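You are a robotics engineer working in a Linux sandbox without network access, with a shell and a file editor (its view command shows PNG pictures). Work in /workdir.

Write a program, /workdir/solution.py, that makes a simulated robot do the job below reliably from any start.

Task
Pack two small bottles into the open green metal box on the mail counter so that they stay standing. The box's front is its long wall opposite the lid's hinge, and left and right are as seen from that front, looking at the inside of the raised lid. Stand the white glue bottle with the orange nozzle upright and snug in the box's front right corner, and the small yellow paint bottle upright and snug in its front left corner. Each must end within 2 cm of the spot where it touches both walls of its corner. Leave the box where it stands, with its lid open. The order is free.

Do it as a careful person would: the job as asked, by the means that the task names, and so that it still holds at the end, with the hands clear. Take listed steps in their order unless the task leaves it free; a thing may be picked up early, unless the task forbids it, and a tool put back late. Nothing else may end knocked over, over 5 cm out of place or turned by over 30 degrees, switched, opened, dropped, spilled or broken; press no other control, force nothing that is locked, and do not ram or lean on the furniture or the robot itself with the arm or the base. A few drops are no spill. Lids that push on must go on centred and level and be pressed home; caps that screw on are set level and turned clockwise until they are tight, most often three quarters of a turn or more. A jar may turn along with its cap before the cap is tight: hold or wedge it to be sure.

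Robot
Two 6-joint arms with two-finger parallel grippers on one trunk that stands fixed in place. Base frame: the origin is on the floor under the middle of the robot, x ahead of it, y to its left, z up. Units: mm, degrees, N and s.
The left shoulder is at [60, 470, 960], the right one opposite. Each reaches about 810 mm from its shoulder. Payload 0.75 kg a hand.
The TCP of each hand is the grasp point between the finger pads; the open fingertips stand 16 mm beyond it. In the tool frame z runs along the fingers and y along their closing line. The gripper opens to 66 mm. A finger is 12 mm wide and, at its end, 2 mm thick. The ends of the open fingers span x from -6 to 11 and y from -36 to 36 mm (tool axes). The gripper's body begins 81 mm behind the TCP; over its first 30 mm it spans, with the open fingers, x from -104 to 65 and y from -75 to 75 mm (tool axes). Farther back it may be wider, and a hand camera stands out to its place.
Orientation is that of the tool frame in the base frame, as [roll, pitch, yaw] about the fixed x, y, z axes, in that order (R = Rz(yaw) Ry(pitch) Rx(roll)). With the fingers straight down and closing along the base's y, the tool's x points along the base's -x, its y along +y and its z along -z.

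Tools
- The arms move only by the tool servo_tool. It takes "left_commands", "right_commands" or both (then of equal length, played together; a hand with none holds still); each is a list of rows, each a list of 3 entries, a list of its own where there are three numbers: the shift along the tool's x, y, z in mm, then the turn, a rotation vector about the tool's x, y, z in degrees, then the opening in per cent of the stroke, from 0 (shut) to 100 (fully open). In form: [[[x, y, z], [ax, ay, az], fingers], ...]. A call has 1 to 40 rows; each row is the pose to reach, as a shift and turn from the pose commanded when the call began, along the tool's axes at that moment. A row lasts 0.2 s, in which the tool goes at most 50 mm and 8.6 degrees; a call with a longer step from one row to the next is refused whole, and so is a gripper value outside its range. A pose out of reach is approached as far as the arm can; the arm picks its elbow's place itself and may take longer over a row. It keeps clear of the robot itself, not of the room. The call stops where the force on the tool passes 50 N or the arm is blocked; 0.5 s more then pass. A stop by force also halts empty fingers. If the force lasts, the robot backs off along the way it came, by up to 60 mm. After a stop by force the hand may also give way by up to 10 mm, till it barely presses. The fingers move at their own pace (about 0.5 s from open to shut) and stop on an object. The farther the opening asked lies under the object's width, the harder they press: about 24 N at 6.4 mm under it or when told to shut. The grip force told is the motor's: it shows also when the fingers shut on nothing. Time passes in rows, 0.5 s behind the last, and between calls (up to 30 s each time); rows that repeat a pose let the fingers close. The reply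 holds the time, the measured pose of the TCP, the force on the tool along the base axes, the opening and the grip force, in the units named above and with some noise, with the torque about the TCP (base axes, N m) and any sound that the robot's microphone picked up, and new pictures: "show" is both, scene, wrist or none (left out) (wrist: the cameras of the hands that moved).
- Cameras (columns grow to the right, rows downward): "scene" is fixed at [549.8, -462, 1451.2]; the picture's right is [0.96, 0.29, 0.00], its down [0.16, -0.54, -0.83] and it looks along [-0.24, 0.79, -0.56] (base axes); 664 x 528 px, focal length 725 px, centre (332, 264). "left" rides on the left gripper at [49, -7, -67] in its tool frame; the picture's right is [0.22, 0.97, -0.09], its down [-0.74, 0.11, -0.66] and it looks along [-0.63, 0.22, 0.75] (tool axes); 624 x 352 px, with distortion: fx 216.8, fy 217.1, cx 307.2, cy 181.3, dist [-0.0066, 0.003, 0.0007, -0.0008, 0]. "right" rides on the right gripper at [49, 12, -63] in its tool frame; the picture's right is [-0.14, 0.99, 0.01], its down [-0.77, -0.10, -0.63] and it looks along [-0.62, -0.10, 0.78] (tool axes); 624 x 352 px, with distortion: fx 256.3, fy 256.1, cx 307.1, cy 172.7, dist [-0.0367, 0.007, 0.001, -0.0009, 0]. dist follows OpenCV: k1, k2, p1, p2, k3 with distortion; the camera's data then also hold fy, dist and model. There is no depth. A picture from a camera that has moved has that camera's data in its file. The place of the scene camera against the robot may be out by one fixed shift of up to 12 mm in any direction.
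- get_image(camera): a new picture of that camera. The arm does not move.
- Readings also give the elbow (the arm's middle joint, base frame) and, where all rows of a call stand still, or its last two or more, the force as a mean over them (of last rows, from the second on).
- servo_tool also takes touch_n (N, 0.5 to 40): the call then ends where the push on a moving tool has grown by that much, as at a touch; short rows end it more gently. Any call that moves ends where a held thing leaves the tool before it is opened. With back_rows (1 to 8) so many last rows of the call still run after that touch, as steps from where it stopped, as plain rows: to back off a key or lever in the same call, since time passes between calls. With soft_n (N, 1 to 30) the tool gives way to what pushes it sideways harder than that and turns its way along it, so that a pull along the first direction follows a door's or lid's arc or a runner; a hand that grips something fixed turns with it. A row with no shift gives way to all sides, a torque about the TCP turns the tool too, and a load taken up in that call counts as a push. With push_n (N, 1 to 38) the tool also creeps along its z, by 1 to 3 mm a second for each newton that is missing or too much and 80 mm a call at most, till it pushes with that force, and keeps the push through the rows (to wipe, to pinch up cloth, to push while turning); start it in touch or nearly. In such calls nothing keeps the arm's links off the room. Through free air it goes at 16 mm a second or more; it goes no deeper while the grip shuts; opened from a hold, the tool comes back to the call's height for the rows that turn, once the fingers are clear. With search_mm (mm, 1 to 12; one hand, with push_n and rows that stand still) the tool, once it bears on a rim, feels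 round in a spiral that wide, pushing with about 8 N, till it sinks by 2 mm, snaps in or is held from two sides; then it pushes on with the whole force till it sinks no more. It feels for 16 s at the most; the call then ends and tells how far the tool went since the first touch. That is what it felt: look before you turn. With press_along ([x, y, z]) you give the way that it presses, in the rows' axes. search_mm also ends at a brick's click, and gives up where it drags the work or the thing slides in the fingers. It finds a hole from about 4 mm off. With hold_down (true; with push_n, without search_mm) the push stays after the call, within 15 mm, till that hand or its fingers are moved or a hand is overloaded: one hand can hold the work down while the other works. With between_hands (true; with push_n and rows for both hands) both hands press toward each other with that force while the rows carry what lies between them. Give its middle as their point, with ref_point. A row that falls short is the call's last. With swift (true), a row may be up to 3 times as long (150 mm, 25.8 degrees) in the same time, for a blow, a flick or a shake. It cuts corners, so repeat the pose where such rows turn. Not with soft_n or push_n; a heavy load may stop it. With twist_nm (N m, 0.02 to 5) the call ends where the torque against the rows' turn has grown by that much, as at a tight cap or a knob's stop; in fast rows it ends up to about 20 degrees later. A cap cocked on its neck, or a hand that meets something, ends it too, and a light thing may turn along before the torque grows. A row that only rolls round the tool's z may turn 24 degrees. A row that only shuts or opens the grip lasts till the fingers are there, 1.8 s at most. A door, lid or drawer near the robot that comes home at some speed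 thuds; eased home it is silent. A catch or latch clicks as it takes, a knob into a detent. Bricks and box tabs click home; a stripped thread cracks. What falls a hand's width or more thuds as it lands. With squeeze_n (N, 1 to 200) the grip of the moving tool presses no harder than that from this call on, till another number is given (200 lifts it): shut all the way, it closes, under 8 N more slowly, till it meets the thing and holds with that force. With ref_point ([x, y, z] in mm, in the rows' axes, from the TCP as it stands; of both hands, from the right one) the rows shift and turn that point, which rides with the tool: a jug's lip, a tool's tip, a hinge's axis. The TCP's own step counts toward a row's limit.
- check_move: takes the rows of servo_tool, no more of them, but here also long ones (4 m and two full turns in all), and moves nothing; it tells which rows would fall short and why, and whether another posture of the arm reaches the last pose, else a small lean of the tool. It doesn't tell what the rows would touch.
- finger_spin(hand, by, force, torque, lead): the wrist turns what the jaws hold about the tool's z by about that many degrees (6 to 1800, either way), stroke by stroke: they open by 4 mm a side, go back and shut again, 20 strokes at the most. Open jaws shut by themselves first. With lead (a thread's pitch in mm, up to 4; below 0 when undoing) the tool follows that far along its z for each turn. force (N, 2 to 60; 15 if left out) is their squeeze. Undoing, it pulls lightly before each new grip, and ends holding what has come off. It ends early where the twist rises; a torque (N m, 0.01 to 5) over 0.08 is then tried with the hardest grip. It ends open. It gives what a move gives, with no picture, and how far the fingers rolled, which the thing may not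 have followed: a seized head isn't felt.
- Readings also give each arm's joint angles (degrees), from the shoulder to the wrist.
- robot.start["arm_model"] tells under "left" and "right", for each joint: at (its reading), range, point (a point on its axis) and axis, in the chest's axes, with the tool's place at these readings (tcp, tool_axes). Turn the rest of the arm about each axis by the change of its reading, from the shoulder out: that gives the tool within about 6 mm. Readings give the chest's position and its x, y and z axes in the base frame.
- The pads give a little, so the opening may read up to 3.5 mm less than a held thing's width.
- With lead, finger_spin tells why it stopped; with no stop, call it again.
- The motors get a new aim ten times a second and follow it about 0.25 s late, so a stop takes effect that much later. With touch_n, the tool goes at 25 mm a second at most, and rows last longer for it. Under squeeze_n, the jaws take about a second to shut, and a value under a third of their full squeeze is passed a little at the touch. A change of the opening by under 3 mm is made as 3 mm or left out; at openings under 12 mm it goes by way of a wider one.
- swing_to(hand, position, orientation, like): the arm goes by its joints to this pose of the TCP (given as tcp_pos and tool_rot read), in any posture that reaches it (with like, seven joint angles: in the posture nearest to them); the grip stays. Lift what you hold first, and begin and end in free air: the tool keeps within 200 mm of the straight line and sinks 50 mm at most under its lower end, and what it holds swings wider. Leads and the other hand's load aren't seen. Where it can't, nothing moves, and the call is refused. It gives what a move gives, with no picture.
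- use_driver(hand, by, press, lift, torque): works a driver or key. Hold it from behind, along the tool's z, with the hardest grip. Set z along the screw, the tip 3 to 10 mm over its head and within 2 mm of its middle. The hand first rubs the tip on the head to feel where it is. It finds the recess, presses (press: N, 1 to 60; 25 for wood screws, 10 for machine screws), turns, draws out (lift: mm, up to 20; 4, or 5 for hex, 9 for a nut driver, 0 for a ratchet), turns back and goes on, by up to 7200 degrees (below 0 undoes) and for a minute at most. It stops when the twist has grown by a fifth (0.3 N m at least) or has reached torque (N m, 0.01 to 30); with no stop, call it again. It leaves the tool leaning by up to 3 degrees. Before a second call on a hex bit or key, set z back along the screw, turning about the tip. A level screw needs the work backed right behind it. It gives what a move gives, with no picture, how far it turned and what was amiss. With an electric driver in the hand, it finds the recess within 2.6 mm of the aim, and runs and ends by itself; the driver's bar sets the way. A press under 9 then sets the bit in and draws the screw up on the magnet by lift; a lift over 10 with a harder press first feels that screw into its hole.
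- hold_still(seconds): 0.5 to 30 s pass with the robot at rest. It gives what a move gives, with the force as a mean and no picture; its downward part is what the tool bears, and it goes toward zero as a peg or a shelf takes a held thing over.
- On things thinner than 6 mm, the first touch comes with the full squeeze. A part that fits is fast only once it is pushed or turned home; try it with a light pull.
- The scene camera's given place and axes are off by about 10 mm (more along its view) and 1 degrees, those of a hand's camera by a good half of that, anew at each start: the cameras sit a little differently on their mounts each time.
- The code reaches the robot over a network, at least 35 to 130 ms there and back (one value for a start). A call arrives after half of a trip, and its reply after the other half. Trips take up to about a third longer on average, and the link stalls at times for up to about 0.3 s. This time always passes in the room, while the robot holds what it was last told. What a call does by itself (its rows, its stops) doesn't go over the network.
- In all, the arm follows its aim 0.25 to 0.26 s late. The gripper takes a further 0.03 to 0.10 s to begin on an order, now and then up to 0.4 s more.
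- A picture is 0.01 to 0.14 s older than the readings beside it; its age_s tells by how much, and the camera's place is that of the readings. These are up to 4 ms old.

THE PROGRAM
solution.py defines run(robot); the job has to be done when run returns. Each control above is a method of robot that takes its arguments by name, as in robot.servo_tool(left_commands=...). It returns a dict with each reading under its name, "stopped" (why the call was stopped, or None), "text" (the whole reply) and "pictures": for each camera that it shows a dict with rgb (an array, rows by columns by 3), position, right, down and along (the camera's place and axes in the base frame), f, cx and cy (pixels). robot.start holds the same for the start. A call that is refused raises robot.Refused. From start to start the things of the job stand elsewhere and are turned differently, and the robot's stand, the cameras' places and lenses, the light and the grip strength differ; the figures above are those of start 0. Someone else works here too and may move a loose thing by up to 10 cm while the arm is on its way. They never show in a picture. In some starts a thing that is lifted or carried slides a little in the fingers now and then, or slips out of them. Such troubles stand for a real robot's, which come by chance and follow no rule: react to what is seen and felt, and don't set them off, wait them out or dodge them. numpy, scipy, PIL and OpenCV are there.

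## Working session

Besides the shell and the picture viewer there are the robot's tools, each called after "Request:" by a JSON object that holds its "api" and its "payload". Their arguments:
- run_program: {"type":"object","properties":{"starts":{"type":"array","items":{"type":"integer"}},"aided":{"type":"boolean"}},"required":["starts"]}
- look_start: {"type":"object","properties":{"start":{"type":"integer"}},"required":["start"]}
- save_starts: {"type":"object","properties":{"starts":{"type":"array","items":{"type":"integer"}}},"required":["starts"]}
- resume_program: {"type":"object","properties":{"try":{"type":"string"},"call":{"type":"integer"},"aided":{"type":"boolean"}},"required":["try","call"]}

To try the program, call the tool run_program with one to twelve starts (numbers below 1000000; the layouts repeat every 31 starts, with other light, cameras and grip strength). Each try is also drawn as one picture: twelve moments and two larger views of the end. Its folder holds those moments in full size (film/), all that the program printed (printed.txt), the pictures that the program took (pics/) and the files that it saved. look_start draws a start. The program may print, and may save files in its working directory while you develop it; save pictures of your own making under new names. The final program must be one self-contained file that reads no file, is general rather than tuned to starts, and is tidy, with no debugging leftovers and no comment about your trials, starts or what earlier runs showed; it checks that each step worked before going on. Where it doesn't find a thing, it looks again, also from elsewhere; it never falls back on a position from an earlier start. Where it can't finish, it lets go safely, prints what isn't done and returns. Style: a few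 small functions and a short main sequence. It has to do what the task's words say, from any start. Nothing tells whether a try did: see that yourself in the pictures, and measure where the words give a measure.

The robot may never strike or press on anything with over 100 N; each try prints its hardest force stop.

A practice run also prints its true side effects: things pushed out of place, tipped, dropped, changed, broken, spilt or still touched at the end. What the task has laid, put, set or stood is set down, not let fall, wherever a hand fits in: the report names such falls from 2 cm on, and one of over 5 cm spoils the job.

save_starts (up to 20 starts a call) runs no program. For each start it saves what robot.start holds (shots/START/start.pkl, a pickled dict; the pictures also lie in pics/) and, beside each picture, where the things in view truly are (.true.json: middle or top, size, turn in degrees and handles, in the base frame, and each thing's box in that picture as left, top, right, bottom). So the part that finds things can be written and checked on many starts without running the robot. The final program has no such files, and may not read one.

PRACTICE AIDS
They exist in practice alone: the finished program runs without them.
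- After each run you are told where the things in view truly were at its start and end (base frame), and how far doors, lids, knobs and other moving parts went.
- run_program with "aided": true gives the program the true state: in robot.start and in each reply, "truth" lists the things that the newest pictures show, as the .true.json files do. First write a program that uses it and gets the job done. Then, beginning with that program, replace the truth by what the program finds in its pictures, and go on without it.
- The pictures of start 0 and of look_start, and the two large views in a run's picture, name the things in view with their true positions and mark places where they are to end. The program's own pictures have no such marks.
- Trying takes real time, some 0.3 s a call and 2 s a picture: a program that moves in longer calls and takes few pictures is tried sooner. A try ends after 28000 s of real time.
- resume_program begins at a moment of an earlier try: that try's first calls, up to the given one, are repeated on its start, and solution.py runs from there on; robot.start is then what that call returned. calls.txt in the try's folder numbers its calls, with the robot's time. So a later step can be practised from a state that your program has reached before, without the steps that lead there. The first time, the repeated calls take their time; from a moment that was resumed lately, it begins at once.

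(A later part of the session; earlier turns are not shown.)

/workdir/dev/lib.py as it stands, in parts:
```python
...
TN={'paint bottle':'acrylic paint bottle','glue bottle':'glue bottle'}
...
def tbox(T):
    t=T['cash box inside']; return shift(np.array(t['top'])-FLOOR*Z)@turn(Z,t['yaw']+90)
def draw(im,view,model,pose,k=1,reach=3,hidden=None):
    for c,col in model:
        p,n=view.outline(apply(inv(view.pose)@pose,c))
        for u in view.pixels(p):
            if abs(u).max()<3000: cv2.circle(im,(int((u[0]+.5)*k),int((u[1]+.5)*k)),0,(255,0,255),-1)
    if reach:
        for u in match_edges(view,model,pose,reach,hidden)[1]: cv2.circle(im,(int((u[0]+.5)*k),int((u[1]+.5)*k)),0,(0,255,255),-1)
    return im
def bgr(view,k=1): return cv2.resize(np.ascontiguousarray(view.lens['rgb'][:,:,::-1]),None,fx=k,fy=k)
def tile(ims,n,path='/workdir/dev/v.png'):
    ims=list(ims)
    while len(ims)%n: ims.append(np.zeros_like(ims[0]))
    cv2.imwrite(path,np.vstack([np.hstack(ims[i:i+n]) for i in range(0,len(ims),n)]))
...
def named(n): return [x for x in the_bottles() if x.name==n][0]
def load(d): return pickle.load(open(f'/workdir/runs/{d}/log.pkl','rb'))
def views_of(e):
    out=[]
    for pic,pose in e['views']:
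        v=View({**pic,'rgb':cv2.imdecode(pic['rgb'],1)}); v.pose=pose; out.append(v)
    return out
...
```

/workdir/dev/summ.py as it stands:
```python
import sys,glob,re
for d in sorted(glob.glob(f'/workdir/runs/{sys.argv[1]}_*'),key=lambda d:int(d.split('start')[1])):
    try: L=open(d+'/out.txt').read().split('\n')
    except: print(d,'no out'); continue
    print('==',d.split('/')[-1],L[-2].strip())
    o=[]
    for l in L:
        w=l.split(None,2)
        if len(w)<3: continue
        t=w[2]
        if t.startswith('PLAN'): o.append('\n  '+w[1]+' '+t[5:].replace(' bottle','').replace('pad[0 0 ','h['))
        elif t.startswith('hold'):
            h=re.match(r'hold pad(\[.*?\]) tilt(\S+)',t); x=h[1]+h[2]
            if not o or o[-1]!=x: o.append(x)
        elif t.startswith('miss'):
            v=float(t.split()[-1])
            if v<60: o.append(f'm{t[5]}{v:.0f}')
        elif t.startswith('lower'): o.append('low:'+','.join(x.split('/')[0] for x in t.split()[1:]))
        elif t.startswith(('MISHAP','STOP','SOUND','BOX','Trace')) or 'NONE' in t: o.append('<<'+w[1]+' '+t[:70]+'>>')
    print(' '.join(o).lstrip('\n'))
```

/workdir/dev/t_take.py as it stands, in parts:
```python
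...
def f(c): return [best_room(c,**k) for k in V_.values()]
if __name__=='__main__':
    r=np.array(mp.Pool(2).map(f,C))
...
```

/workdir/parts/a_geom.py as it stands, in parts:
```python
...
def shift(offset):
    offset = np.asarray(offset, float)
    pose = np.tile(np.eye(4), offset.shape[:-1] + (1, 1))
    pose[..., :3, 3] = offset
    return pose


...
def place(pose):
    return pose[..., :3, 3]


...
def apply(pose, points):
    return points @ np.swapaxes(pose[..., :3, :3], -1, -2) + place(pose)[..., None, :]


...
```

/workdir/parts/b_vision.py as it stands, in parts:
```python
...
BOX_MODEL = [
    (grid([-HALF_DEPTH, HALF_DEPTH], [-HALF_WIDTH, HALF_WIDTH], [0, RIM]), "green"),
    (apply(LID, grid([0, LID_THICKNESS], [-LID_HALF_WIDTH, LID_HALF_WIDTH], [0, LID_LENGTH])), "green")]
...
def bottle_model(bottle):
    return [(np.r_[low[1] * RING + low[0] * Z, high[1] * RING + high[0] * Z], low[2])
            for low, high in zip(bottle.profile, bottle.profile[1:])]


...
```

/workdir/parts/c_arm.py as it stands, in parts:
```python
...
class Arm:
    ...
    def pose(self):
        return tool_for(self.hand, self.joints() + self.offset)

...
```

```bash
cd /workdir; grep -h -B1 "does not get" runs/033_start20[0-5]/out.txt | grep " mv " | awk '{$1="";$2="";$3="";print}' | head -70 | paste - - ; grep -h " mv " runs/033*/out.txt | python -c "
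import sys,collections,numpy as np
D=collections.defaultdict(list)
for l in sys.stdin:
    w=l.split(' at ')[0].split()[3:]; D[w[0]].append([float(x) for x in w[1:]])
for k,v in D.items():
    print(k,len(v),*[ (np.percentile([x[i] for x in v if len(x)>i],[25,50,75,90,100]).round(1),sum(len(x)>i for x in v)) for i in range(3) if any(len(x)>i for x in v)])"
```

```text
   6 12.0 13.6 at [-71 -375 105] F [11 12 -2]	   6 12.7 9.2 at [-86 -115 130] F [1 -1 -7]
   6 16.9 11.9 at [-90 -26 138] F [-2 3 -9]	   6 15.3 10.0 at [-47 -276 134] F [1 2 -5]
   6 17.9 14.3 at [-129 -128 93] F [-2 2 -6]	   6 10.2 11.1 at [-139 -156 98] F [10 16 -1]
   6 14.7 11.3 at [-129 -129 97] F [-5 6 -6]	   6 10.9 12.2 at [-139 -157 97] F [9 18 0]
   6 18.4 16.0 at [-128 -127 92] F [-2 4 -8]	   6 9.4 13.7 at [-140 -156 95] F [9 20 0]
   6 20.4 16.2 at [-128 -129 92] F [-3 5 -9]	   6 13.2 16.5 at [-141 -159 92] F [6 11 -3]
   6 10.8 12.9 at [-65 -352 120] F [15 9 0]	   6 10.4 10.3 at [-66 -350 122] F [15 10 2]
   6 16.8 12.1 at [-108 -124 114] F [-2 2 -7]	   6 16.3 10.5 at [-107 -123 116] F [-2 3 -6]
   6 15.8 15.8 at [-15 34 87] F [1 -1 -4]	   6 16.2 12.3 at [-43 -297 118] F [0 -0 -6]
   6 14.0 10.6 at [-44 -295 121] F [3 1 -7]	   6 18.0 14.8 at [-101 -128 130] F [0 -1 -6]
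   6 19.3 13.6 at [-94 -120 123] F [-3 2 -7]	   6 17.5 13.2 at [-97 -125 125] F [-1 1 -6]
   6 18.5 11.5 at [-96 -127 126] F [-1 2 -8]	   6 11.0 12.8 at [-84 -254 113] F [14 -15 1]
   6 18.4 11.4 at [-86 -251 115] F [4 -4 -4]	   6 14.3 10.8 at [-28 -33 116] F [-3 -0 -6]
   6 10.3 7.2 7.5 at [-5 46 90] F [18 -4 -2]	   6 19.6 17.4 at [-62 -277 66] F [1 1 -5]
   6 18.4 8.6 7.5 at [-62 -275 77] F [15 18 -5]	   6 19.0 15.4 at [-65 -274 70] F [-1 0 -6]
   6 16.9 10.6 at [-40 -294 80] F [3 2 -8]	   6 16.6 10.4 at [-41 -294 81] F [1 1 -8]
   6 20.2 11.7 at [-63 -274 73] F [-2 -2 -7]	   6 13.3 10.4 at [-40 -296 80] F [1 1 -8]
   6 20.5 11.2 at [-65 -252 75] F [-3 -2 -6]	   6 18.8 11.0 at [-66 -252 76] F [-3 -4 -5]
   6 11.9 13.8 at [-52 -218 73] F [14 -15 0]	   6 11.1 9.6 at [-76 -232 103] F [12 -15 -0]
   6 12.3 12.5 at [-83 -335 121] F [3 4 -3]	   6 16.4 15.7 at [-75 -230 97] F [8 -11 -4]
   6 11.1 13.6 at [-83 -333 120] F [14 12 2]	   6 13.7 11.3 at [-103 -179 122] F [-2 2 -7]
   6 18.5 16.2 at [-33 -163 131] F [5 -5 -5]	   6 15.1 9.4 at [-97 -120 130] F [-2 4 -8]
   6 63.7 at [-40 112 176] F [-2 -1 -8]	   6 13.8 13.1 at [-33 -255 119] F [16 11 0]
   6 20.9 15.9 at [-29 -147 124] F [3 -1 -4]	   6 15.1 18.6 at [-36 -255 113] F [16 13 -1]
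   6 19.4 13.3 at [-28 -147 127] F [1 -0 -5]	   6 16.4 16.1 at [-35 -256 115] F [18 13 -1]
   6 15.8 10.6 at [-90 -120 142] F [0 1 -7]	
6 319 (array([ 0.9,  2.2,  6.2, 15.1, 63.7]), 311) (array([ 5.6, 10.6, 13.1, 15.8, 18.6]), 80) (array([1.6, 3.6, 6. , 7.5, 7.5]), 10)
8 48 (array([1.3, 2. , 3. , 3.5, 7.9]), 48)
4 45 (array([1.7, 2.7, 4.1, 5.7, 9.4]), 45) (array([1.6, 2.2, 5.1, 5.4, 6.1]), 12) (array([4.2, 5. , 5.2, 5.3, 5.4]), 4)
1.5 60 (array([1.4, 2.1, 3.1, 5.1, 9.9]), 60) (array([1.6, 2.1, 3. , 3.7, 5.6]), 42) (array([1.3, 1.9, 2.9, 4.8, 6.3]), 33)
5 22 (array([1. , 1.6, 3.1, 4.1, 6.2]), 22) (array([3.5, 3.5, 3.5, 3.5, 3.5]), 1)
2.0 22 (array([1.9, 2.8, 3.8, 5.1, 5.5]), 22) (array([1.5, 2.1, 3.8, 4.6, 6.2]), 15) (array([2.9, 3.3, 3.8, 4.2, 5.1]), 9)
```

```bash
cd /workdir; cat > dev/boxmoves.py <<'E'
import sys,pickle,glob,numpy as np
for d in sorted(glob.glob(f'/workdir/runs/{sys.argv[1]}_*')):
    L=pickle.load(open(d+'/log.pkl','rb')); last=None; o=[]
    for e in L:
        t=e['truth'].get('cash box inside')
        if not t: continue
        p=np.r_[t['top'][:2],t['yaw']]
        if last is not None and abs(p-last).max()>1.5: o.append(f"c{n}-{e['n']} {(p-last).astype(int)}")
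        last=p; n=e['n']
    print(d.split('/')[-1],*o)
E
python dev/boxmoves.py 033; cat > dev/span.sh <<'E'
#!/bin/bash
awk -v a=$2 -v b=$3 '{n=substr($2,2)+0; if(n>=a&&n<=b){$1="";print}}' /workdir/runs/$1/out.txt | sed 's/ bottle//g' | cut -c1-${4:-190}
E
chmod +x dev/span.sh
```

```text
033_start200 c111-115 [-21   2   6] c115-122 [-6 -2  1] c122-127 [12 -4 -6]
033_start201
033_start202 c207-212 [ 0  9 -1]
033_start203 c77-88 [-2 10 -2] c304-308 [ 0  2 -1] c308-315 [-4  5 -1]
033_start204 c303-313 [-13  31  -6]
033_start205 c119-124 [ 0  4 -1] c174-184 [-3  1  1] c333-337 [ 2 -1  0]
```

```bash
cd /workdir; dev/span.sh 033_start200 86 128 150; echo; dev/span.sh 033_start203 74 90 150; echo; dev/span.sh 033_start204 296 314 170
```

```text
 c86 mv 6 0.7 at [-44 -170 88] F [2 -0 -9]
 c87 mv 6 4.1 at [-48 -17 91] F [14 -10 3]
 c88 MISHAP FORCED DROP at [-48 -17 91] toward 106 0
 c90 fingers 50 gap 50.2 at [-56 22 183] q [-18 -87 105 -41 30 31]
 c92 fingers 0 gap 0.0 at [-54 23 184] q [-18 -87 105 -41 30 32]
 c92 MISHAP in carry forced
 c92 MISHAP in check_hold the paint has left the fingers
 c94 fingers 44 gap 44.0 at [-53 24 184] q [-18 -87 105 -42 30 32]
 c97 see paint [-57 74 18] L90 0.82 2 err[6 -21 -2]tilt89
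 c97 see glue [-2 -234 3] L0 2.74 2 err[-0 -1 3]tilt0
 c97 miss paint inf
 c101 see paint [-48 -1 21] L91 1.79 2 err[1 1 -0]tilt89
 c101 see glue [-2 -235 3] L0 1.83 2 err[-0 -2 3]tilt0
 c101 miss paint inf
 c101 PLAN paint left pad[0 0 90] tilt95 to [-61 96 2]
 c102 mv 6 1.1 at [-171 97 289] F [-10 7 -12]
 c105 mv 6 8.5 7.1 5.8 at [-29 58 160] F [29 -9 8]
 c106 mv 8 5.0 at [-25 55 96] F [3 -1 6]
 c108 see paint [-48 -2 22] L90 2.28 2 err[-1 -1 2]tilt89
 c108 see glue [-1 -233 1] L0 1.86 2 err[-0 -0 1]tilt0
 c109 see paint [-52 -2 17] L88 1.11 1 err[-4 -1 -2]tilt89
 c110 mv 4 3.1 at [-53 83 45] F [22 -7 -1]
 c111 see paint [-59 2 11] L86 0.68 1 err[-10 3 -6]tilt89
 c114 mv 1.5 9.9 3.6 0.3 at [-68 91 18] F [-7 5 4]
 c115 see paint [-59 -2 23] L89 0.68 1 err[-25 -7 4]tilt89
 c118 mv 1.5 7.2 3.2 1.2 at [-75 86 24] F [-12 4 -0]
 c120 fingers 0 gap 22.7 at [-75 85 24] q [-23 -62 90 5 66 -131]
 c122 see paint [-67 -4 73] L90 0.76 1 err[-32 -12 5]tilt89
 c122 hold pad[-0 -0 91] tilt95 gap 22.7 off [0.2 -0.0 0.1 -0.5 -0.1 0.7]
 c123 mv 6 1.4 at [-67 -5 174] F [1 -2 -8]
 c125 mv 6 1.1 at [-48 82 88] F [1 -1 4]
 c126 BOX MOVED [-16 -3 0]
 c127 see paint [-29 87 89] L1 0.33 1 err[1 4 2]tilt3
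 c127 hold pad[0 2 92] tilt96 gap 22.1 off [0.3 -0.1 -0.3 -0.6 -0.2 0.8]
 c128 mv 6 0.0 at [-29 87 89] F [0 0 4]

 c76 mv 1.5 3.1 2.9 1.4 at [-15 67 24] F [-6 -3 -1]
 c77 see paint [-57 -10 23] L90 0.55 1 err[-0 -3 3]tilt89
 c80 mv 1.5 2.1 2.0 1.4 at [-17 70 24] F [-3 -4 7]
 c82 fingers 0 gap 22.9 at [-17 76 23] q [-8 -41 55 -11 81 -70]
 c83 STOP stopped in row 8 (left hand): the held thing left the tool; the commanded pose is now the measured one
 c83 MISHAP in pick_up stopped in row 8 (left hand): the held thing left the tool; the commanded pose is now the measured one
 c85 fingers 44 gap 44.0 at [-16 78 65] q [-7 -42 49 -10 89 -71]
 c87 BOX MOVED [-1 10 0]
 c88 see paint [-68 -7 18] L90 1.58 2 err[-1 -1 -2]tilt89
 c88 see glue [24 -268 1] L0 1.59 2 err[2 -4 1]tilt0
 c88 miss paint inf

 c297 see paint [-44 70 80] L12 0.43 1 err[2 -1 0]tilt2
 c297 hold pad[6 2 91] tilt82 gap 22.5 off [1.4 -0.3 0.2 -2.3 -0.6 -2.2]
 c298 mv 6 0.0 at [-44 70 80] F [19 1 -7]
 c299 mv 6 5.2 at [-45 82 27] F [-16 0 2]
 c301 see paint [-43 76 27] L3 0.46 1 err[2 -4 1]tilt9
 c301 hold pad[4 2 89] tilt81 gap 22.5 off [1.4 -0.0 0.3 -2.5 -0.5 -2.1]
 c302 mv 5 1.4 at [-46 82 18] F [-14 -2 3]
 c303 see paint [-44 53 28] L9 0.39 1 err[6 -25 10]tilt11
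 c303 hold pad[-12 -3 82] tilt71 gap 22.5 off [1.5 -0.0 0.4 -2.6 -0.5 -2.1]
 c305 mv 2.0 3.6 1.2 at [-61 96 11] F [16 -1 -5]
 c308 lower /[-61,96,11] -0.0/13N[-61,96,11] -0.1/17N[-60,96,11] 0.2/22N[-60,95,11]
 c310 fingers 46 gap 46.5 at [-61 110 91] q [6 -47 81 -64 92 121]
 c312 BOX MOVED [-12 29 0]
 c313 see paint [-66 100 18] L88 0.98 2 err[-0 3 1]tilt89
 c313 see glue [-50 -85 1] L0 2.08 2 err[-2 7 -2]tilt0
 c313 miss paint inf
```

```bash
cd /workdir/dev; cat > bad.py <<'E'
from lib import *
def err(e,pose=None):
    b=named(e['name']); T=e['truth']; pose=e['pose'] if pose is None else pose
    return place(tbox(T)@inv(e['box'])@pose@shift(b.height/2*Z))-T[TN[b.name]]['centre']
def entries(pat):
    for d in sorted(glob.glob(f'/workdir/runs/{pat}')):
        if not os.path.exists(d+'/log.pkl'): continue
        for e in load(d.split('/')[-1]):
            if 'views' in e and TN[e['name']] in e['truth'] and 'cash box inside' in e['truth']: e['d']=d.split('/')[-1]; yield e
if __name__=='__main__':
    kind=int(sys.argv[2]); lim=float(sys.argv[3]); ims=[]; n=0
    for e in entries(sys.argv[1]+'_*'):
        if e['spread'][0]!=kind: continue
        n+=1; b=named(e['name']); p=e['before'] if e['pose'] is None else e['pose']
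        if p is None or (e['pose'] is not None and norm(err(e))<lim): continue
        v=views_of(e)[-1]; im=cv2.resize(draw(draw(bgr(v,1),v,bottle_model(b),p,1,3),v,BOX_MODEL,e['box'],1,0)[::-1,::-1],None,fx=1,fy=1)[:,110:520]
        im=np.ascontiguousarray(im); cv2.putText(im,f"{e['d'][-3:]} c{e['n']} {e['score']:.2f} {'NONE' if e['pose'] is None else ''} {err(e,p).round().astype(int)}",(3,15),0,0.55,(0,0,255),2); ims.append(im)
    print(len(ims),'of',n); k=int(sys.argv[4]) if len(sys.argv)>4 else 0; tile(ims[k:k+16],4)
E
python bad.py 033 8 5; cp v.png v1.png; python bad.py 033 5 7
```

```text
65 of 135
45 of 109
```

View /workdir/dev/v1.png

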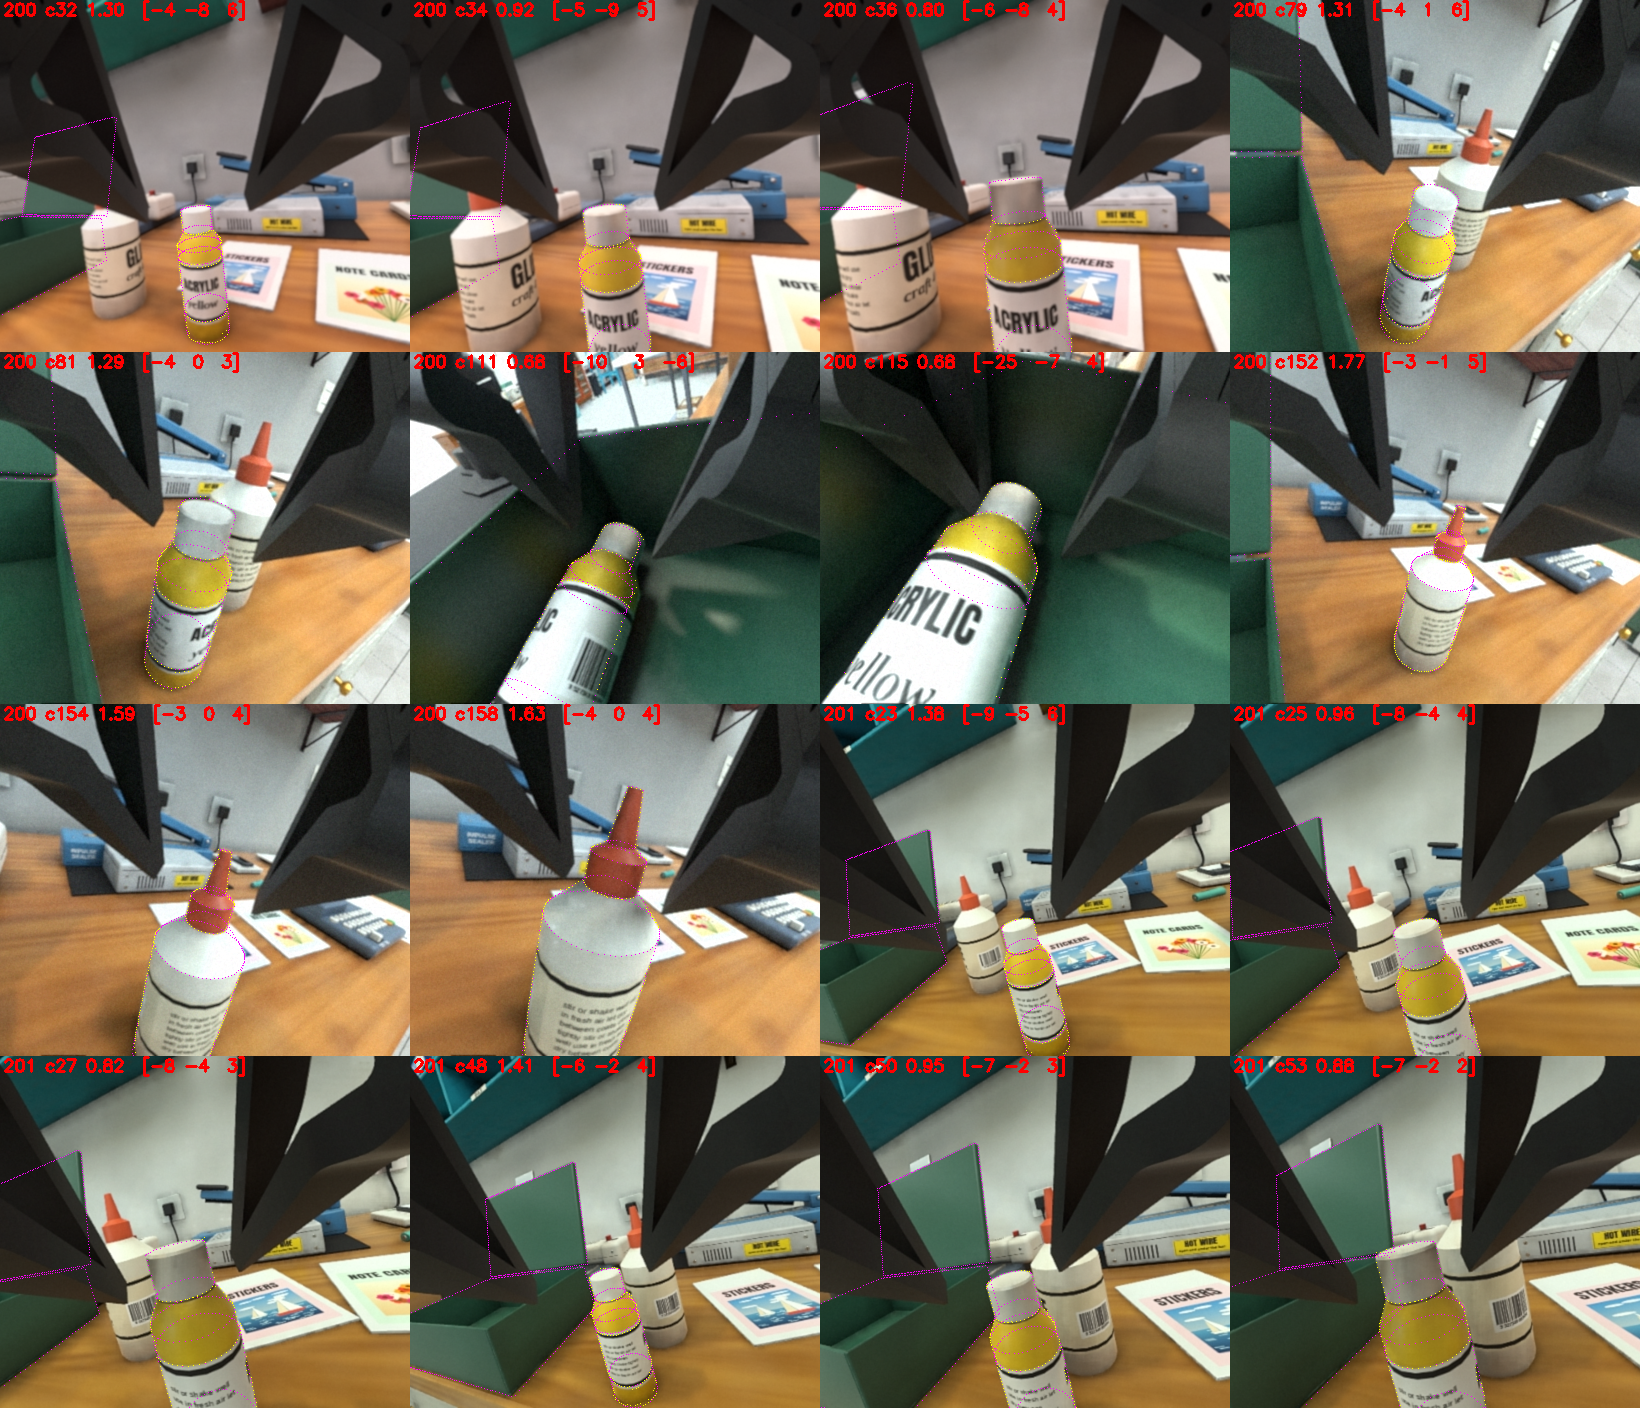

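```bash
cd /workdir/dev; cat > bad2.py <<'E'
from bad import *
ims=[]; n=0
for e in entries(sys.argv[1]+'_*'):
    if e['spread'][0]!=5: continue
    n+=1; b=named(e['name']); p=e['before'] if e['pose'] is None else e['pose']
    jump=norm(place(p)-place(e['before']))
    if e['pose'] is not None and jump<float(sys.argv[2]): continue
    v=views_of(e)[-1]; im=draw(bgr(v,1),v,bottle_model(b),p,1,3)[::-1,::-1][80:,110:520]
    im=np.ascontiguousarray(im); cv2.putText(im,f"{e['d'][-3:]} c{e['n']} {e['score']:.2f} {'NONE' if e['pose'] is None else ''} j{jump:.0f} e{norm(err(e,e['before'])):.0f}>{norm(err(e,p)):.0f}",(3,15),0,0.55,(0,0,255),2); ims.append(im)
print(len(ims),'of',n); k=int(sys.argv[3]) if len(sys.argv)>3 else 0; tile(ims[k:k+20],4)
E
python bad2.py 033 9
```

```text
14 of 109
```

View /workdir/dev/v.png

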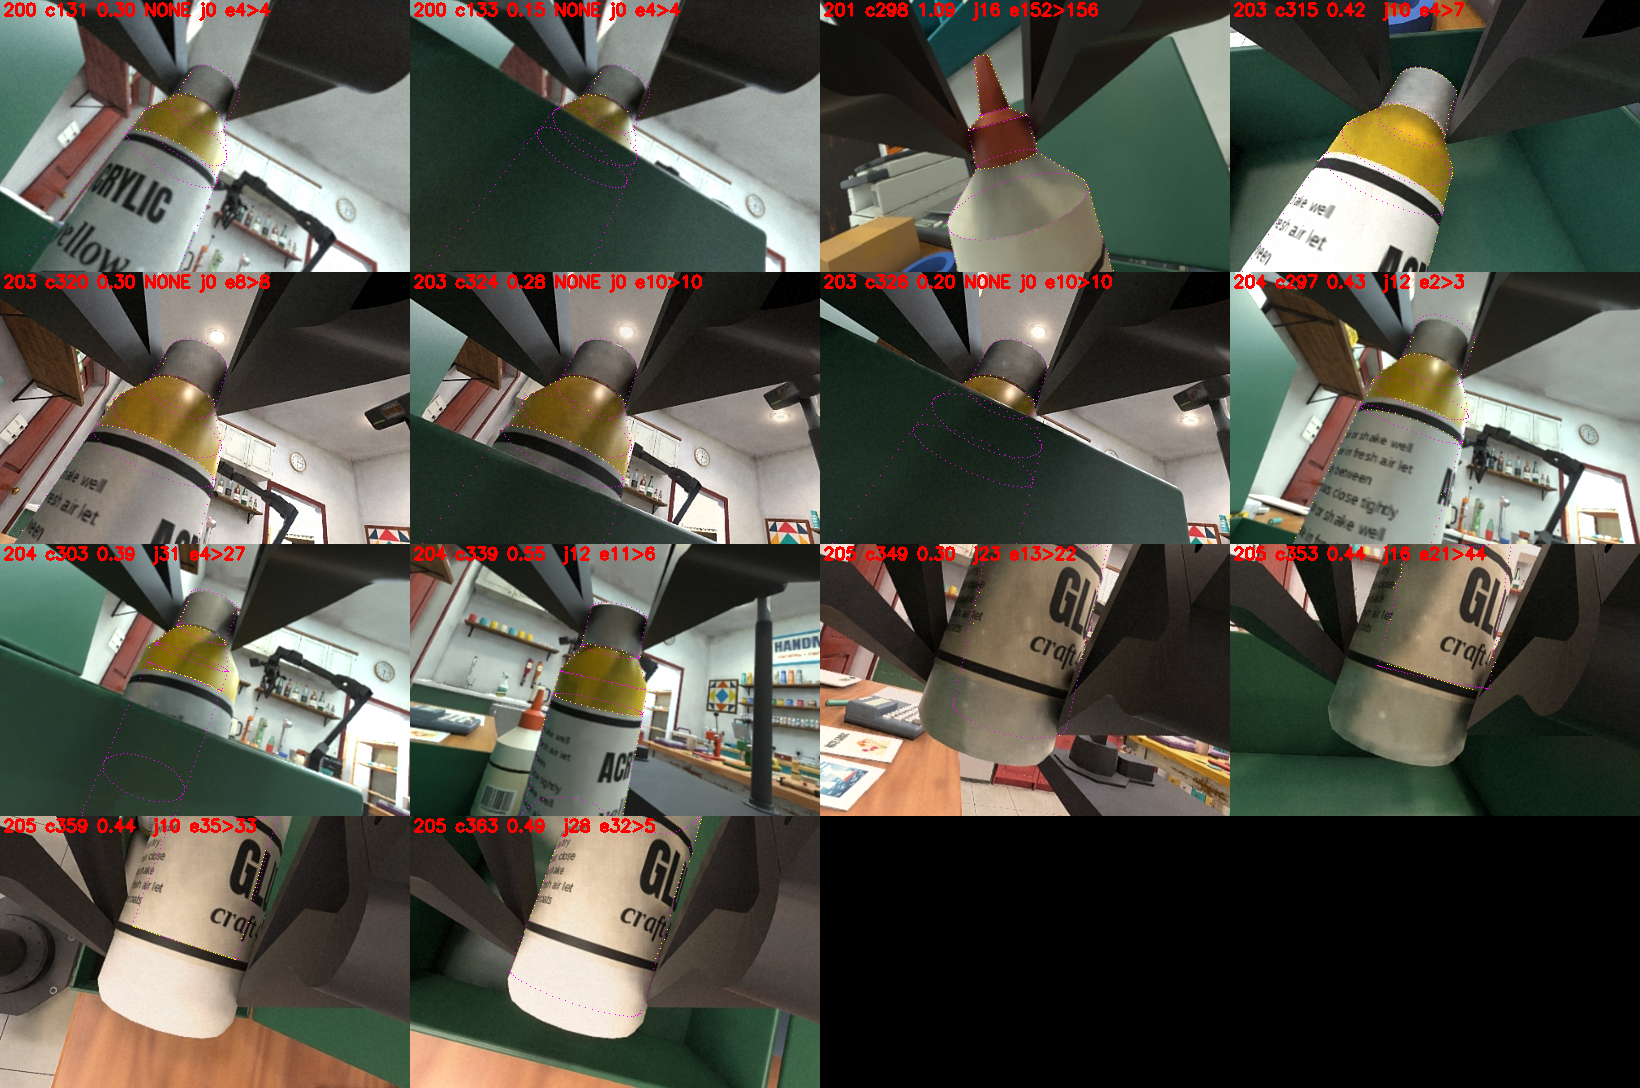

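```bash
cd /workdir/dev; cat > t_hold.py <<'E'
from bad import *
R=[]
for d in sorted(glob.glob('/workdir/runs/0[123]*')):
    if not os.path.exists(d+'/log.pkl'): continue
    for e in load(d.split('/')[-1]):
        if 'spread' not in e or e['spread'][0]!=5 or e.get('pose') is None or e.get('before') is None: continue
        b=named(e['name']); ends=np.outer([0,b.height],Z); j=norm(apply(e['pose'],ends)-apply(e['before'],ends),axis=1).max()
        t=TN[e['name']] in e['truth'] and 'cash box inside' in e['truth']
        R.append((b.side,e['score'],j,norm(err(e,e['before'])) if t else np.nan,norm(err(e)) if t else np.nan,d[-12:],e['n']))
A=np.array([r[:5] for r in R])
for s in (1,-1): print(s,(A[:,0]==s).sum(),'score',np.percentile(A[A[:,0]==s,1],[5,25,50,75,95]).round(2).tolist(),'jump',np.percentile(A[A[:,0]==s,2],[50,75,90,95]))
for r in sorted(R,key=lambda r:r[1]):
    if r[2]>9: print('PG'[r[0]<0],'%.2f j%.0f %.0f>%.0f'%r[1:5],r[5][:3]+r[5][-4:],r[6],end=' | ')
E
python t_hold.py; cd ..; python dev/summ.py 033 | sed 's/<<c[0-9]* MISHAP in pick_up the [a-z]* hand does not get where it should>>/NG/; s/MISHAP in //g; s/ bottle//g' | grep -v 'NG$' | cut -c1-330 | sed -n '/start202/,/start204/p'
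```

```text
1 517 score [0.55, 0.76, 0.9, 1.04, 1.28] jump [0.7 1.8 4.1 6.1]
-1 370 score [0.46, 1.11, 1.22, 1.35, 1.55] jump [ 0.6  1.9  6.2 17. ]
G 0.30 j23 13>22 033t205 349 | G 0.32 j41 11>5 027t173 70 | G 0.34 j168 6>68 027t173 45 | G 0.34 j14 68>76 027t173 50 | G 0.38 j162 3>66 018t113 38 | P 0.39 j31 4>27 033t204 303 | P 0.42 j10 4>7 033t203 315 | P 0.43 j12 2>3 033t204 297 | G 0.44 j10 35>33 033t205 359 | G 0.44 j36 21>44 033t205 353 | P 0.49 j13 7>4 010t114 117 | G 0.49 j28 32>5 033t205 363 | P 0.55 j12 11>6 033t204 339 | P 0.57 j11 15>13 020t140 219 | G 0.59 j17 nan>nan 022t154 193 | P 0.70 j12 5>7 010t114 122 | P 0.76 j9 nan>nan 022t159 33 | P 0.77 j15 20>7 024t131 47 | G 0.78 j65 30>4 018t113 43 | G 0.78 j34 31>14 010t114 204 | G 0.88 j17 14>3 010t118 135 | G 0.92 j12 6>5 010t115 189 | P 0.93 j10 13>4 015t131 116 | G 1.03 j17 6>4 017t116 121 | G 1.04 j23 25>6 010t116 169 | G 1.04 j30 16>7 017t116 117 | G 1.07 j9 nan>nan 022t154 240 | G 1.08 j24 27>26 015t130 126 | G 1.09 j16 152>156 033t201 298 | G 1.09 j11 nan>nan 023t129 103 | G 1.15 j12 25>25 015t130 113 | G 1.21 j20 28>23 024t130 137 | G 1.22 j17 8>6 016t129 118 | G 1.23 j21 nan>nan 022t154 126 | G 1.24 j17 18>2 010t118 139 | G 1.28 j18 nan>nan 011t122 138 | G 1.31 j18 24>6 010t115 225 | G 1.37 j13 nan>nan 021t147 162 | G 1.42 j19 nan>nan 021t150 187 | == 033_start202 752.0 c466 end cpu 191
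  c10 paint right h[90] tilt40 to [-51 -175 0] NG 
  c24 paint right h[90] tilt40 to [-51 -175 0] NG 
  c29 paint right h[56] tilt40 to [-51 -175 0] [-0 -0 56]38 [-1 -0 56]38 [-0 -0 56]38 low:,3.1,0.0 
  c66 paint left h[90] tilt45 to [-61 96 2] NG 
  c79 paint left h[90] tilt45 to [-61 96 2] NG 
  c86 paint left h[90] tilt45 to [-61 96 2] [-1 1 90]44 <<c105 MISHAP FORCED DROP at [-47 17 91] toward -144 0>> <<c109 carry forced>> <<c109 check_hold the paint has left the fingers>> <<c120 plan_transfer the corner for the glue is not free>> <<c128 plan_transfer the corner for the glue is not free>> 
  c136 paint left h[14] tilt90 to [-0 89 20] NG 
  c145 paint left h[56] tilt95 to [-0 -9 20] [-0 0 58]95 [-2 -1 58]94 [-2 -0 58]94 low:,0.6,0.7,0.0 
  c187 paint left h[90] tilt80 to [-61 96 2] [1 -1 86]78 <<c211 BOX MOVED [0 8 0]>> [-0 0 88]78 [-1 -0 87]77 [-2 -1 87]76 low:,0.7,3.4,5.0,0.2 mp7 mp7 
  c233 glue right h[108] tilt55 to [-52 -88 2] NG 
  c244 glue right h[108] tilt55 to [-52 -88 2] NG 
  c249 glue right h[108] tilt40 to [-42 -175 0] [0 0 108]40 [-0 0 108]41 [0 0 108]41 low:,0.4,0.3,0.0 
  c287 glue left h[108] tilt50 to [-52 -88 2] NG 
  c300 glue left h[108] tilt50 to [-52 -88 2] NG 
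  c307 glue left h[108] tilt50 to [-52 -88 2] [-0 -0 107]50 <<c323 STOP stopped in row 6 (left hand): the held thing left the tool; the c>> <<c323 carry stopped in row 6 (left hand): the held thing left the >> <<c323 check_hold the glue has left the fingers>> mp7 mp7 
  c338 glue left h[108] tilt50 to [-52 -88 2] NG 
  c351 glue left h[108] tilt50 to [-52 -88 2] NG 
  c358 glue left h[108] tilt50 to [-52 -88 2] [0 -0 108]50 <<c375 STOP stopped in row 11 (left hand): the held thing left the tool; the >> <<c375 carry stopped in row 11 (left hand): the held thing left the>> <<c375 check_hold the glue has left the fingers>> 
  c384 glue left h[108] tilt95 to [29 -156 26] [-0 0 108]95 <<c402 STOP stopped in row 4 (left hand): the held thing left the tool; the c>> <<c402 carry stopped in row 4 (left hand): the held thing left the >> <<c402 check_hold the glue has left the fingers>> 
  c411 glue left h[108] tilt100 to [29 -216 26] [-1 1 107]100 <<c429 STOP stopped in row 9 (left hand): the held thing left the tool; the c>> <<c429 carry stopped in row 9 (left hand): the held thing left the >> <<c429 check_hold the glue has left the fingers>> 
  c438 glue left h[16] tilt90 to [-70 -19 28] <<c453 STOP stopped in row 7 (left hand): the held thing left the tool; the c>> <<c453 pick_up stopped in row 7 (left hand): the held thing left th>> mp8 mp8
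== 033_start203 972.1 c547 end cpu 234
  c10 paint left h[90] tilt45 to [-61 96 2] NG 
  c24 paint left h[90] tilt45 to [-61 96 2] NG 
  c31 paint left h[90] tilt45 to [-61 96 2] [-1 1 89]45 <<c52 MISHAP FORCED DROP at [-47 67 89] toward -68 1>> <<c56 carry forced>> <<c56 check_hold the paint has left the fingers>> 
  c65 paint left h[90] tilt80 to [-61 96 2] <<c83 STOP stopped in row 8 (left hand): the held thing left the tool; the c>> <<c83 pick_up stopped in row 8 (left hand): the held thing left th>> <<c87 BOX MOVED [-1 10 0]>> 
  c92 paint left h[90] tilt85 to [-61 96 2] <<c110 STOP stopped in row 8 (left hand): the held thing left the tool; the c>> <<c110 pick_up stopped in row 8 (left hand): the held thing left th>> 
  c119 paint left h[90] tilt95 to [-61 96 2] [0 -0 91]96 <<c137 STOP stopped in row 6 (left hand): the held thing left the tool; the c>> <<c137 carry stopped in row 6 (left hand): the held thing left the >> <<c137 check_hold the paint has left the fingers>> 
  c148 glue left h[108] tilt50 to [-52 -88 2] <<c155 pick_up the paint has been moved>> 
  c161 glue left h[108] tilt50 to [-52 -88 2] <<c166 pick_up the paint has been moved>> 
  c168 glue left h[108] tilt50 to [-52 -88 2] [-1 1 108]50 <<c186 MISHAP FORCED DROP at [-23 -132 98] toward 84 0>> <<c190 carry forced>> <<c190 check_hold the glue has left the fingers>> 
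  c199 glue left h[16] tilt50 to [-20 -265 0] NG 
  c208 glue left h[108] tilt85 to [-52 -88 2] [2 -1 108]85 <<c227 STOP stopped in row 6 (left hand): the held thing left the tool; the c>> <<c227 carry stopped in row 6 (left hand): the held thing left the >> <<c227 check_hold the glue has left the fingers>> 
  c236 glue left h[16] tilt90 to [-20 -135 26] [-1 -0 17]89 [1 -1 17]92 [1 -1 16]92 [1 -1 13]93 low:,1.9,-0.0,0.2 
  c286 paint left h[90] tilt95 to [-61 96 2] NG <<c292 see glue  NONE -0.15 2>> 
  c296 paint left h[90] tilt95 to [-61 96 2] <<c301 see glue  NONE -0.03 2>> [2 -0 88]94 <<c319 BOX MOVED [-3 9 0]>> <<c320 see paint NONE 0.30 1>> [2 -0 88]94 <<c324 see paint NONE 0.28 1>> [2 -0 88]94 <<c326 see paint NONE 0.20 1>> [2 -0 88]94 low:,-0.0,0.2,0.4 <<c335 see paint NONE -0.00 2>> mp1 
  c345 glue right h[108] tilt55 to [-42 -265 0] NG <<c353 see paint NONE 0.60 2>> 
  c359 glue right h[108] tilt55 to [-42 -265 0] NG <<c368 see paint NONE 0.60 2>> 
  c374 glue right h[108] tilt55 to [-42 -265 0] NG <<c382 see paint NONE 0.60 2>> 
  c388 glue right h[108] tilt40 to [-42 -325 0] NG <<c396 see paint NONE 0.59 2>> 
  c402 glue right h[108] tilt40 to [-42 -325 0] NG <<c410 see paint NONE 0.60 2>> 
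  c416 glue right h[108] tilt55 to [-42 -265 0] NG <<c424 see paint NONE 0.60 2>> mp3 mp3 
  c438 glue right h[108] tilt40 to [-42 -325 0] NG <<c446 see paint NONE 0.60 2>> 
  c452 glue right h[108] tilt70 to [-42 -175 0] NG <<c460 see paint NONE 0.60 2>> 
  c466 glue right h[108] tilt70 to [-42 -175 0] NG <<c474 see paint NONE 0.60 2>> 
  c480 glue left h[108] tilt95 to [-52 -88 2] NG <<c485 see paint NONE 0.60 2>> 
  c489 glue right h[108] tilt40 to [-42 -325 0] <<c499 see paint NONE 0.60 2>> <<c512 STOP stopped in row 8 (right hand): the held thing left the tool; the >> <<c512 pick_up stopped in row 8 (right hand): the held thing left t>> <<c517 see paint NONE 0.60 2>> <<c517 see glue  NONE -1.10 2>> <<c523 see glue  NONE -1.00 2>> <<c527
== 033_start204 594.6 c359 end cpu 164
```

```bash
cd /workdir; dev/span.sh 033_start204 314 360 160 | grep -v "see glue"; dev/span.sh 033_start204 0 360 160 | grep -B4 -A3 "63.7"; grep -n "slipped" parts/*.py
```

```text
 c317 see paint [-65 99 19] L88 2.02 2 err[-0 2 1]tilt89
 c317 miss paint inf
 c317 PLAN paint left pad[0 0 90] tilt75 to [-61 96 2]
 c318 mv 6 0.9 at [-177 87 283] F [14 -6 11]
 c319 mv 6 4.0 at [-37 28 108] F [-21 13 -6]
 c320 mv 8 0.8 at [-36 27 108] F [17 -9 5]
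 c322 see paint [-66 98 19] L88 2.03 2 err[-0 1 2]tilt89
 c323 see paint [-66 97 18] L87 1.08 1 err[-0 1 1]tilt89
 c326 mv 4 5.5 6.1 2.6 at [-28 9 49] F [-1 0 -9]
 c327 see paint [-66 99 18] L87 0.68 1 err[-0 2 1]tilt89
 c330 mv 1.5 2.1 2.0 2.2 at [-30 16 25] F [2 -1 3]
 c331 see paint [-65 100 20] L88 0.73 1 err[0 3 3]tilt89
 c333 fingers 0 gap 23.0 at [-30 16 25] q [-29 -41 56 12 84 43]
 c335 see paint [-66 99 68] L89 0.79 1 err[-1 1 3]tilt89
 c335 hold pad[-1 0 91] tilt78 gap 23.0 off [1.5 -0.1 0.4 -3.4 -0.6 -2.7]
 c336 mv 6 1.3 at [-70 99 167] F [-20 11 -12]
 c337 mv 6 1.7 at [-48 83 80] F [28 2 -3]
 c339 see paint [-54 76 81] L7 0.55 1 err[2 5 4]tilt6
 c339 hold pad[-1 -0 91] tilt70 gap 22.5 off [1.5 -0.3 0.1 -2.2 -0.2 -2.4]
 c340 mv 6 0.0 at [-54 76 81] F [29 2 -5]
 c341 mv 6 2.3 at [-45 83 69] F [24 2 -4]
 c343 see paint [-44 84 68] L1 0.58 1 err[2 4 3]tilt2
 c343 hold pad[-2 -0 92] tilt71 gap 22.5 off [1.6 -0.3 0.0 -2.1 -0.2 -2.3]
 c344 mv 5 3.3 at [-46 82 20] F [-1 1 3]
 c345 see paint [-45 81 17] L1 0.56 1 err[3 4 1]tilt1
 c345 hold pad[-1 0 92] tilt71 gap 22.5 off [1.3 -0.0 0.2 -2.4 -0.5 -2.1]
 c347 mv 2.0 4.6 1.3 at [-61 96 8] F [2 -1 -10]
 c350 lower /[-61,96,8] 1.5/4N[-61,96,7] 3.0/8N[-61,96,4] 0.1/15N[-61,96,4]
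 c352 fingers 46 gap 46.5 at [-60 98 96] q [5 -35 58 -53 115 130]
 c355 see paint [-63 96 4] L1 1.28 2 err[0 2 1]tilt0
 c355 miss paint 5.6
 c355 miss paint 5.6
 c357 see paint [-63 95 5] L0 1.49 2 err[-0 2 3]tilt0
 c357 miss glue 8.2
 c357 miss glue 8.2
 c358 step 30 [4 1 -54] F [21 2 -1]
 c359 end cpu 164
parts/a_geom.py:90:    slipped: bool = False       # it last left the fingers without being set down
parts/e_main.py:272:        bottle.slipped = not arm.holds()
parts/e_main.py:308:            bottle.packed = corner_miss(job, bottle) < SNUG and not bottle.slipped
```

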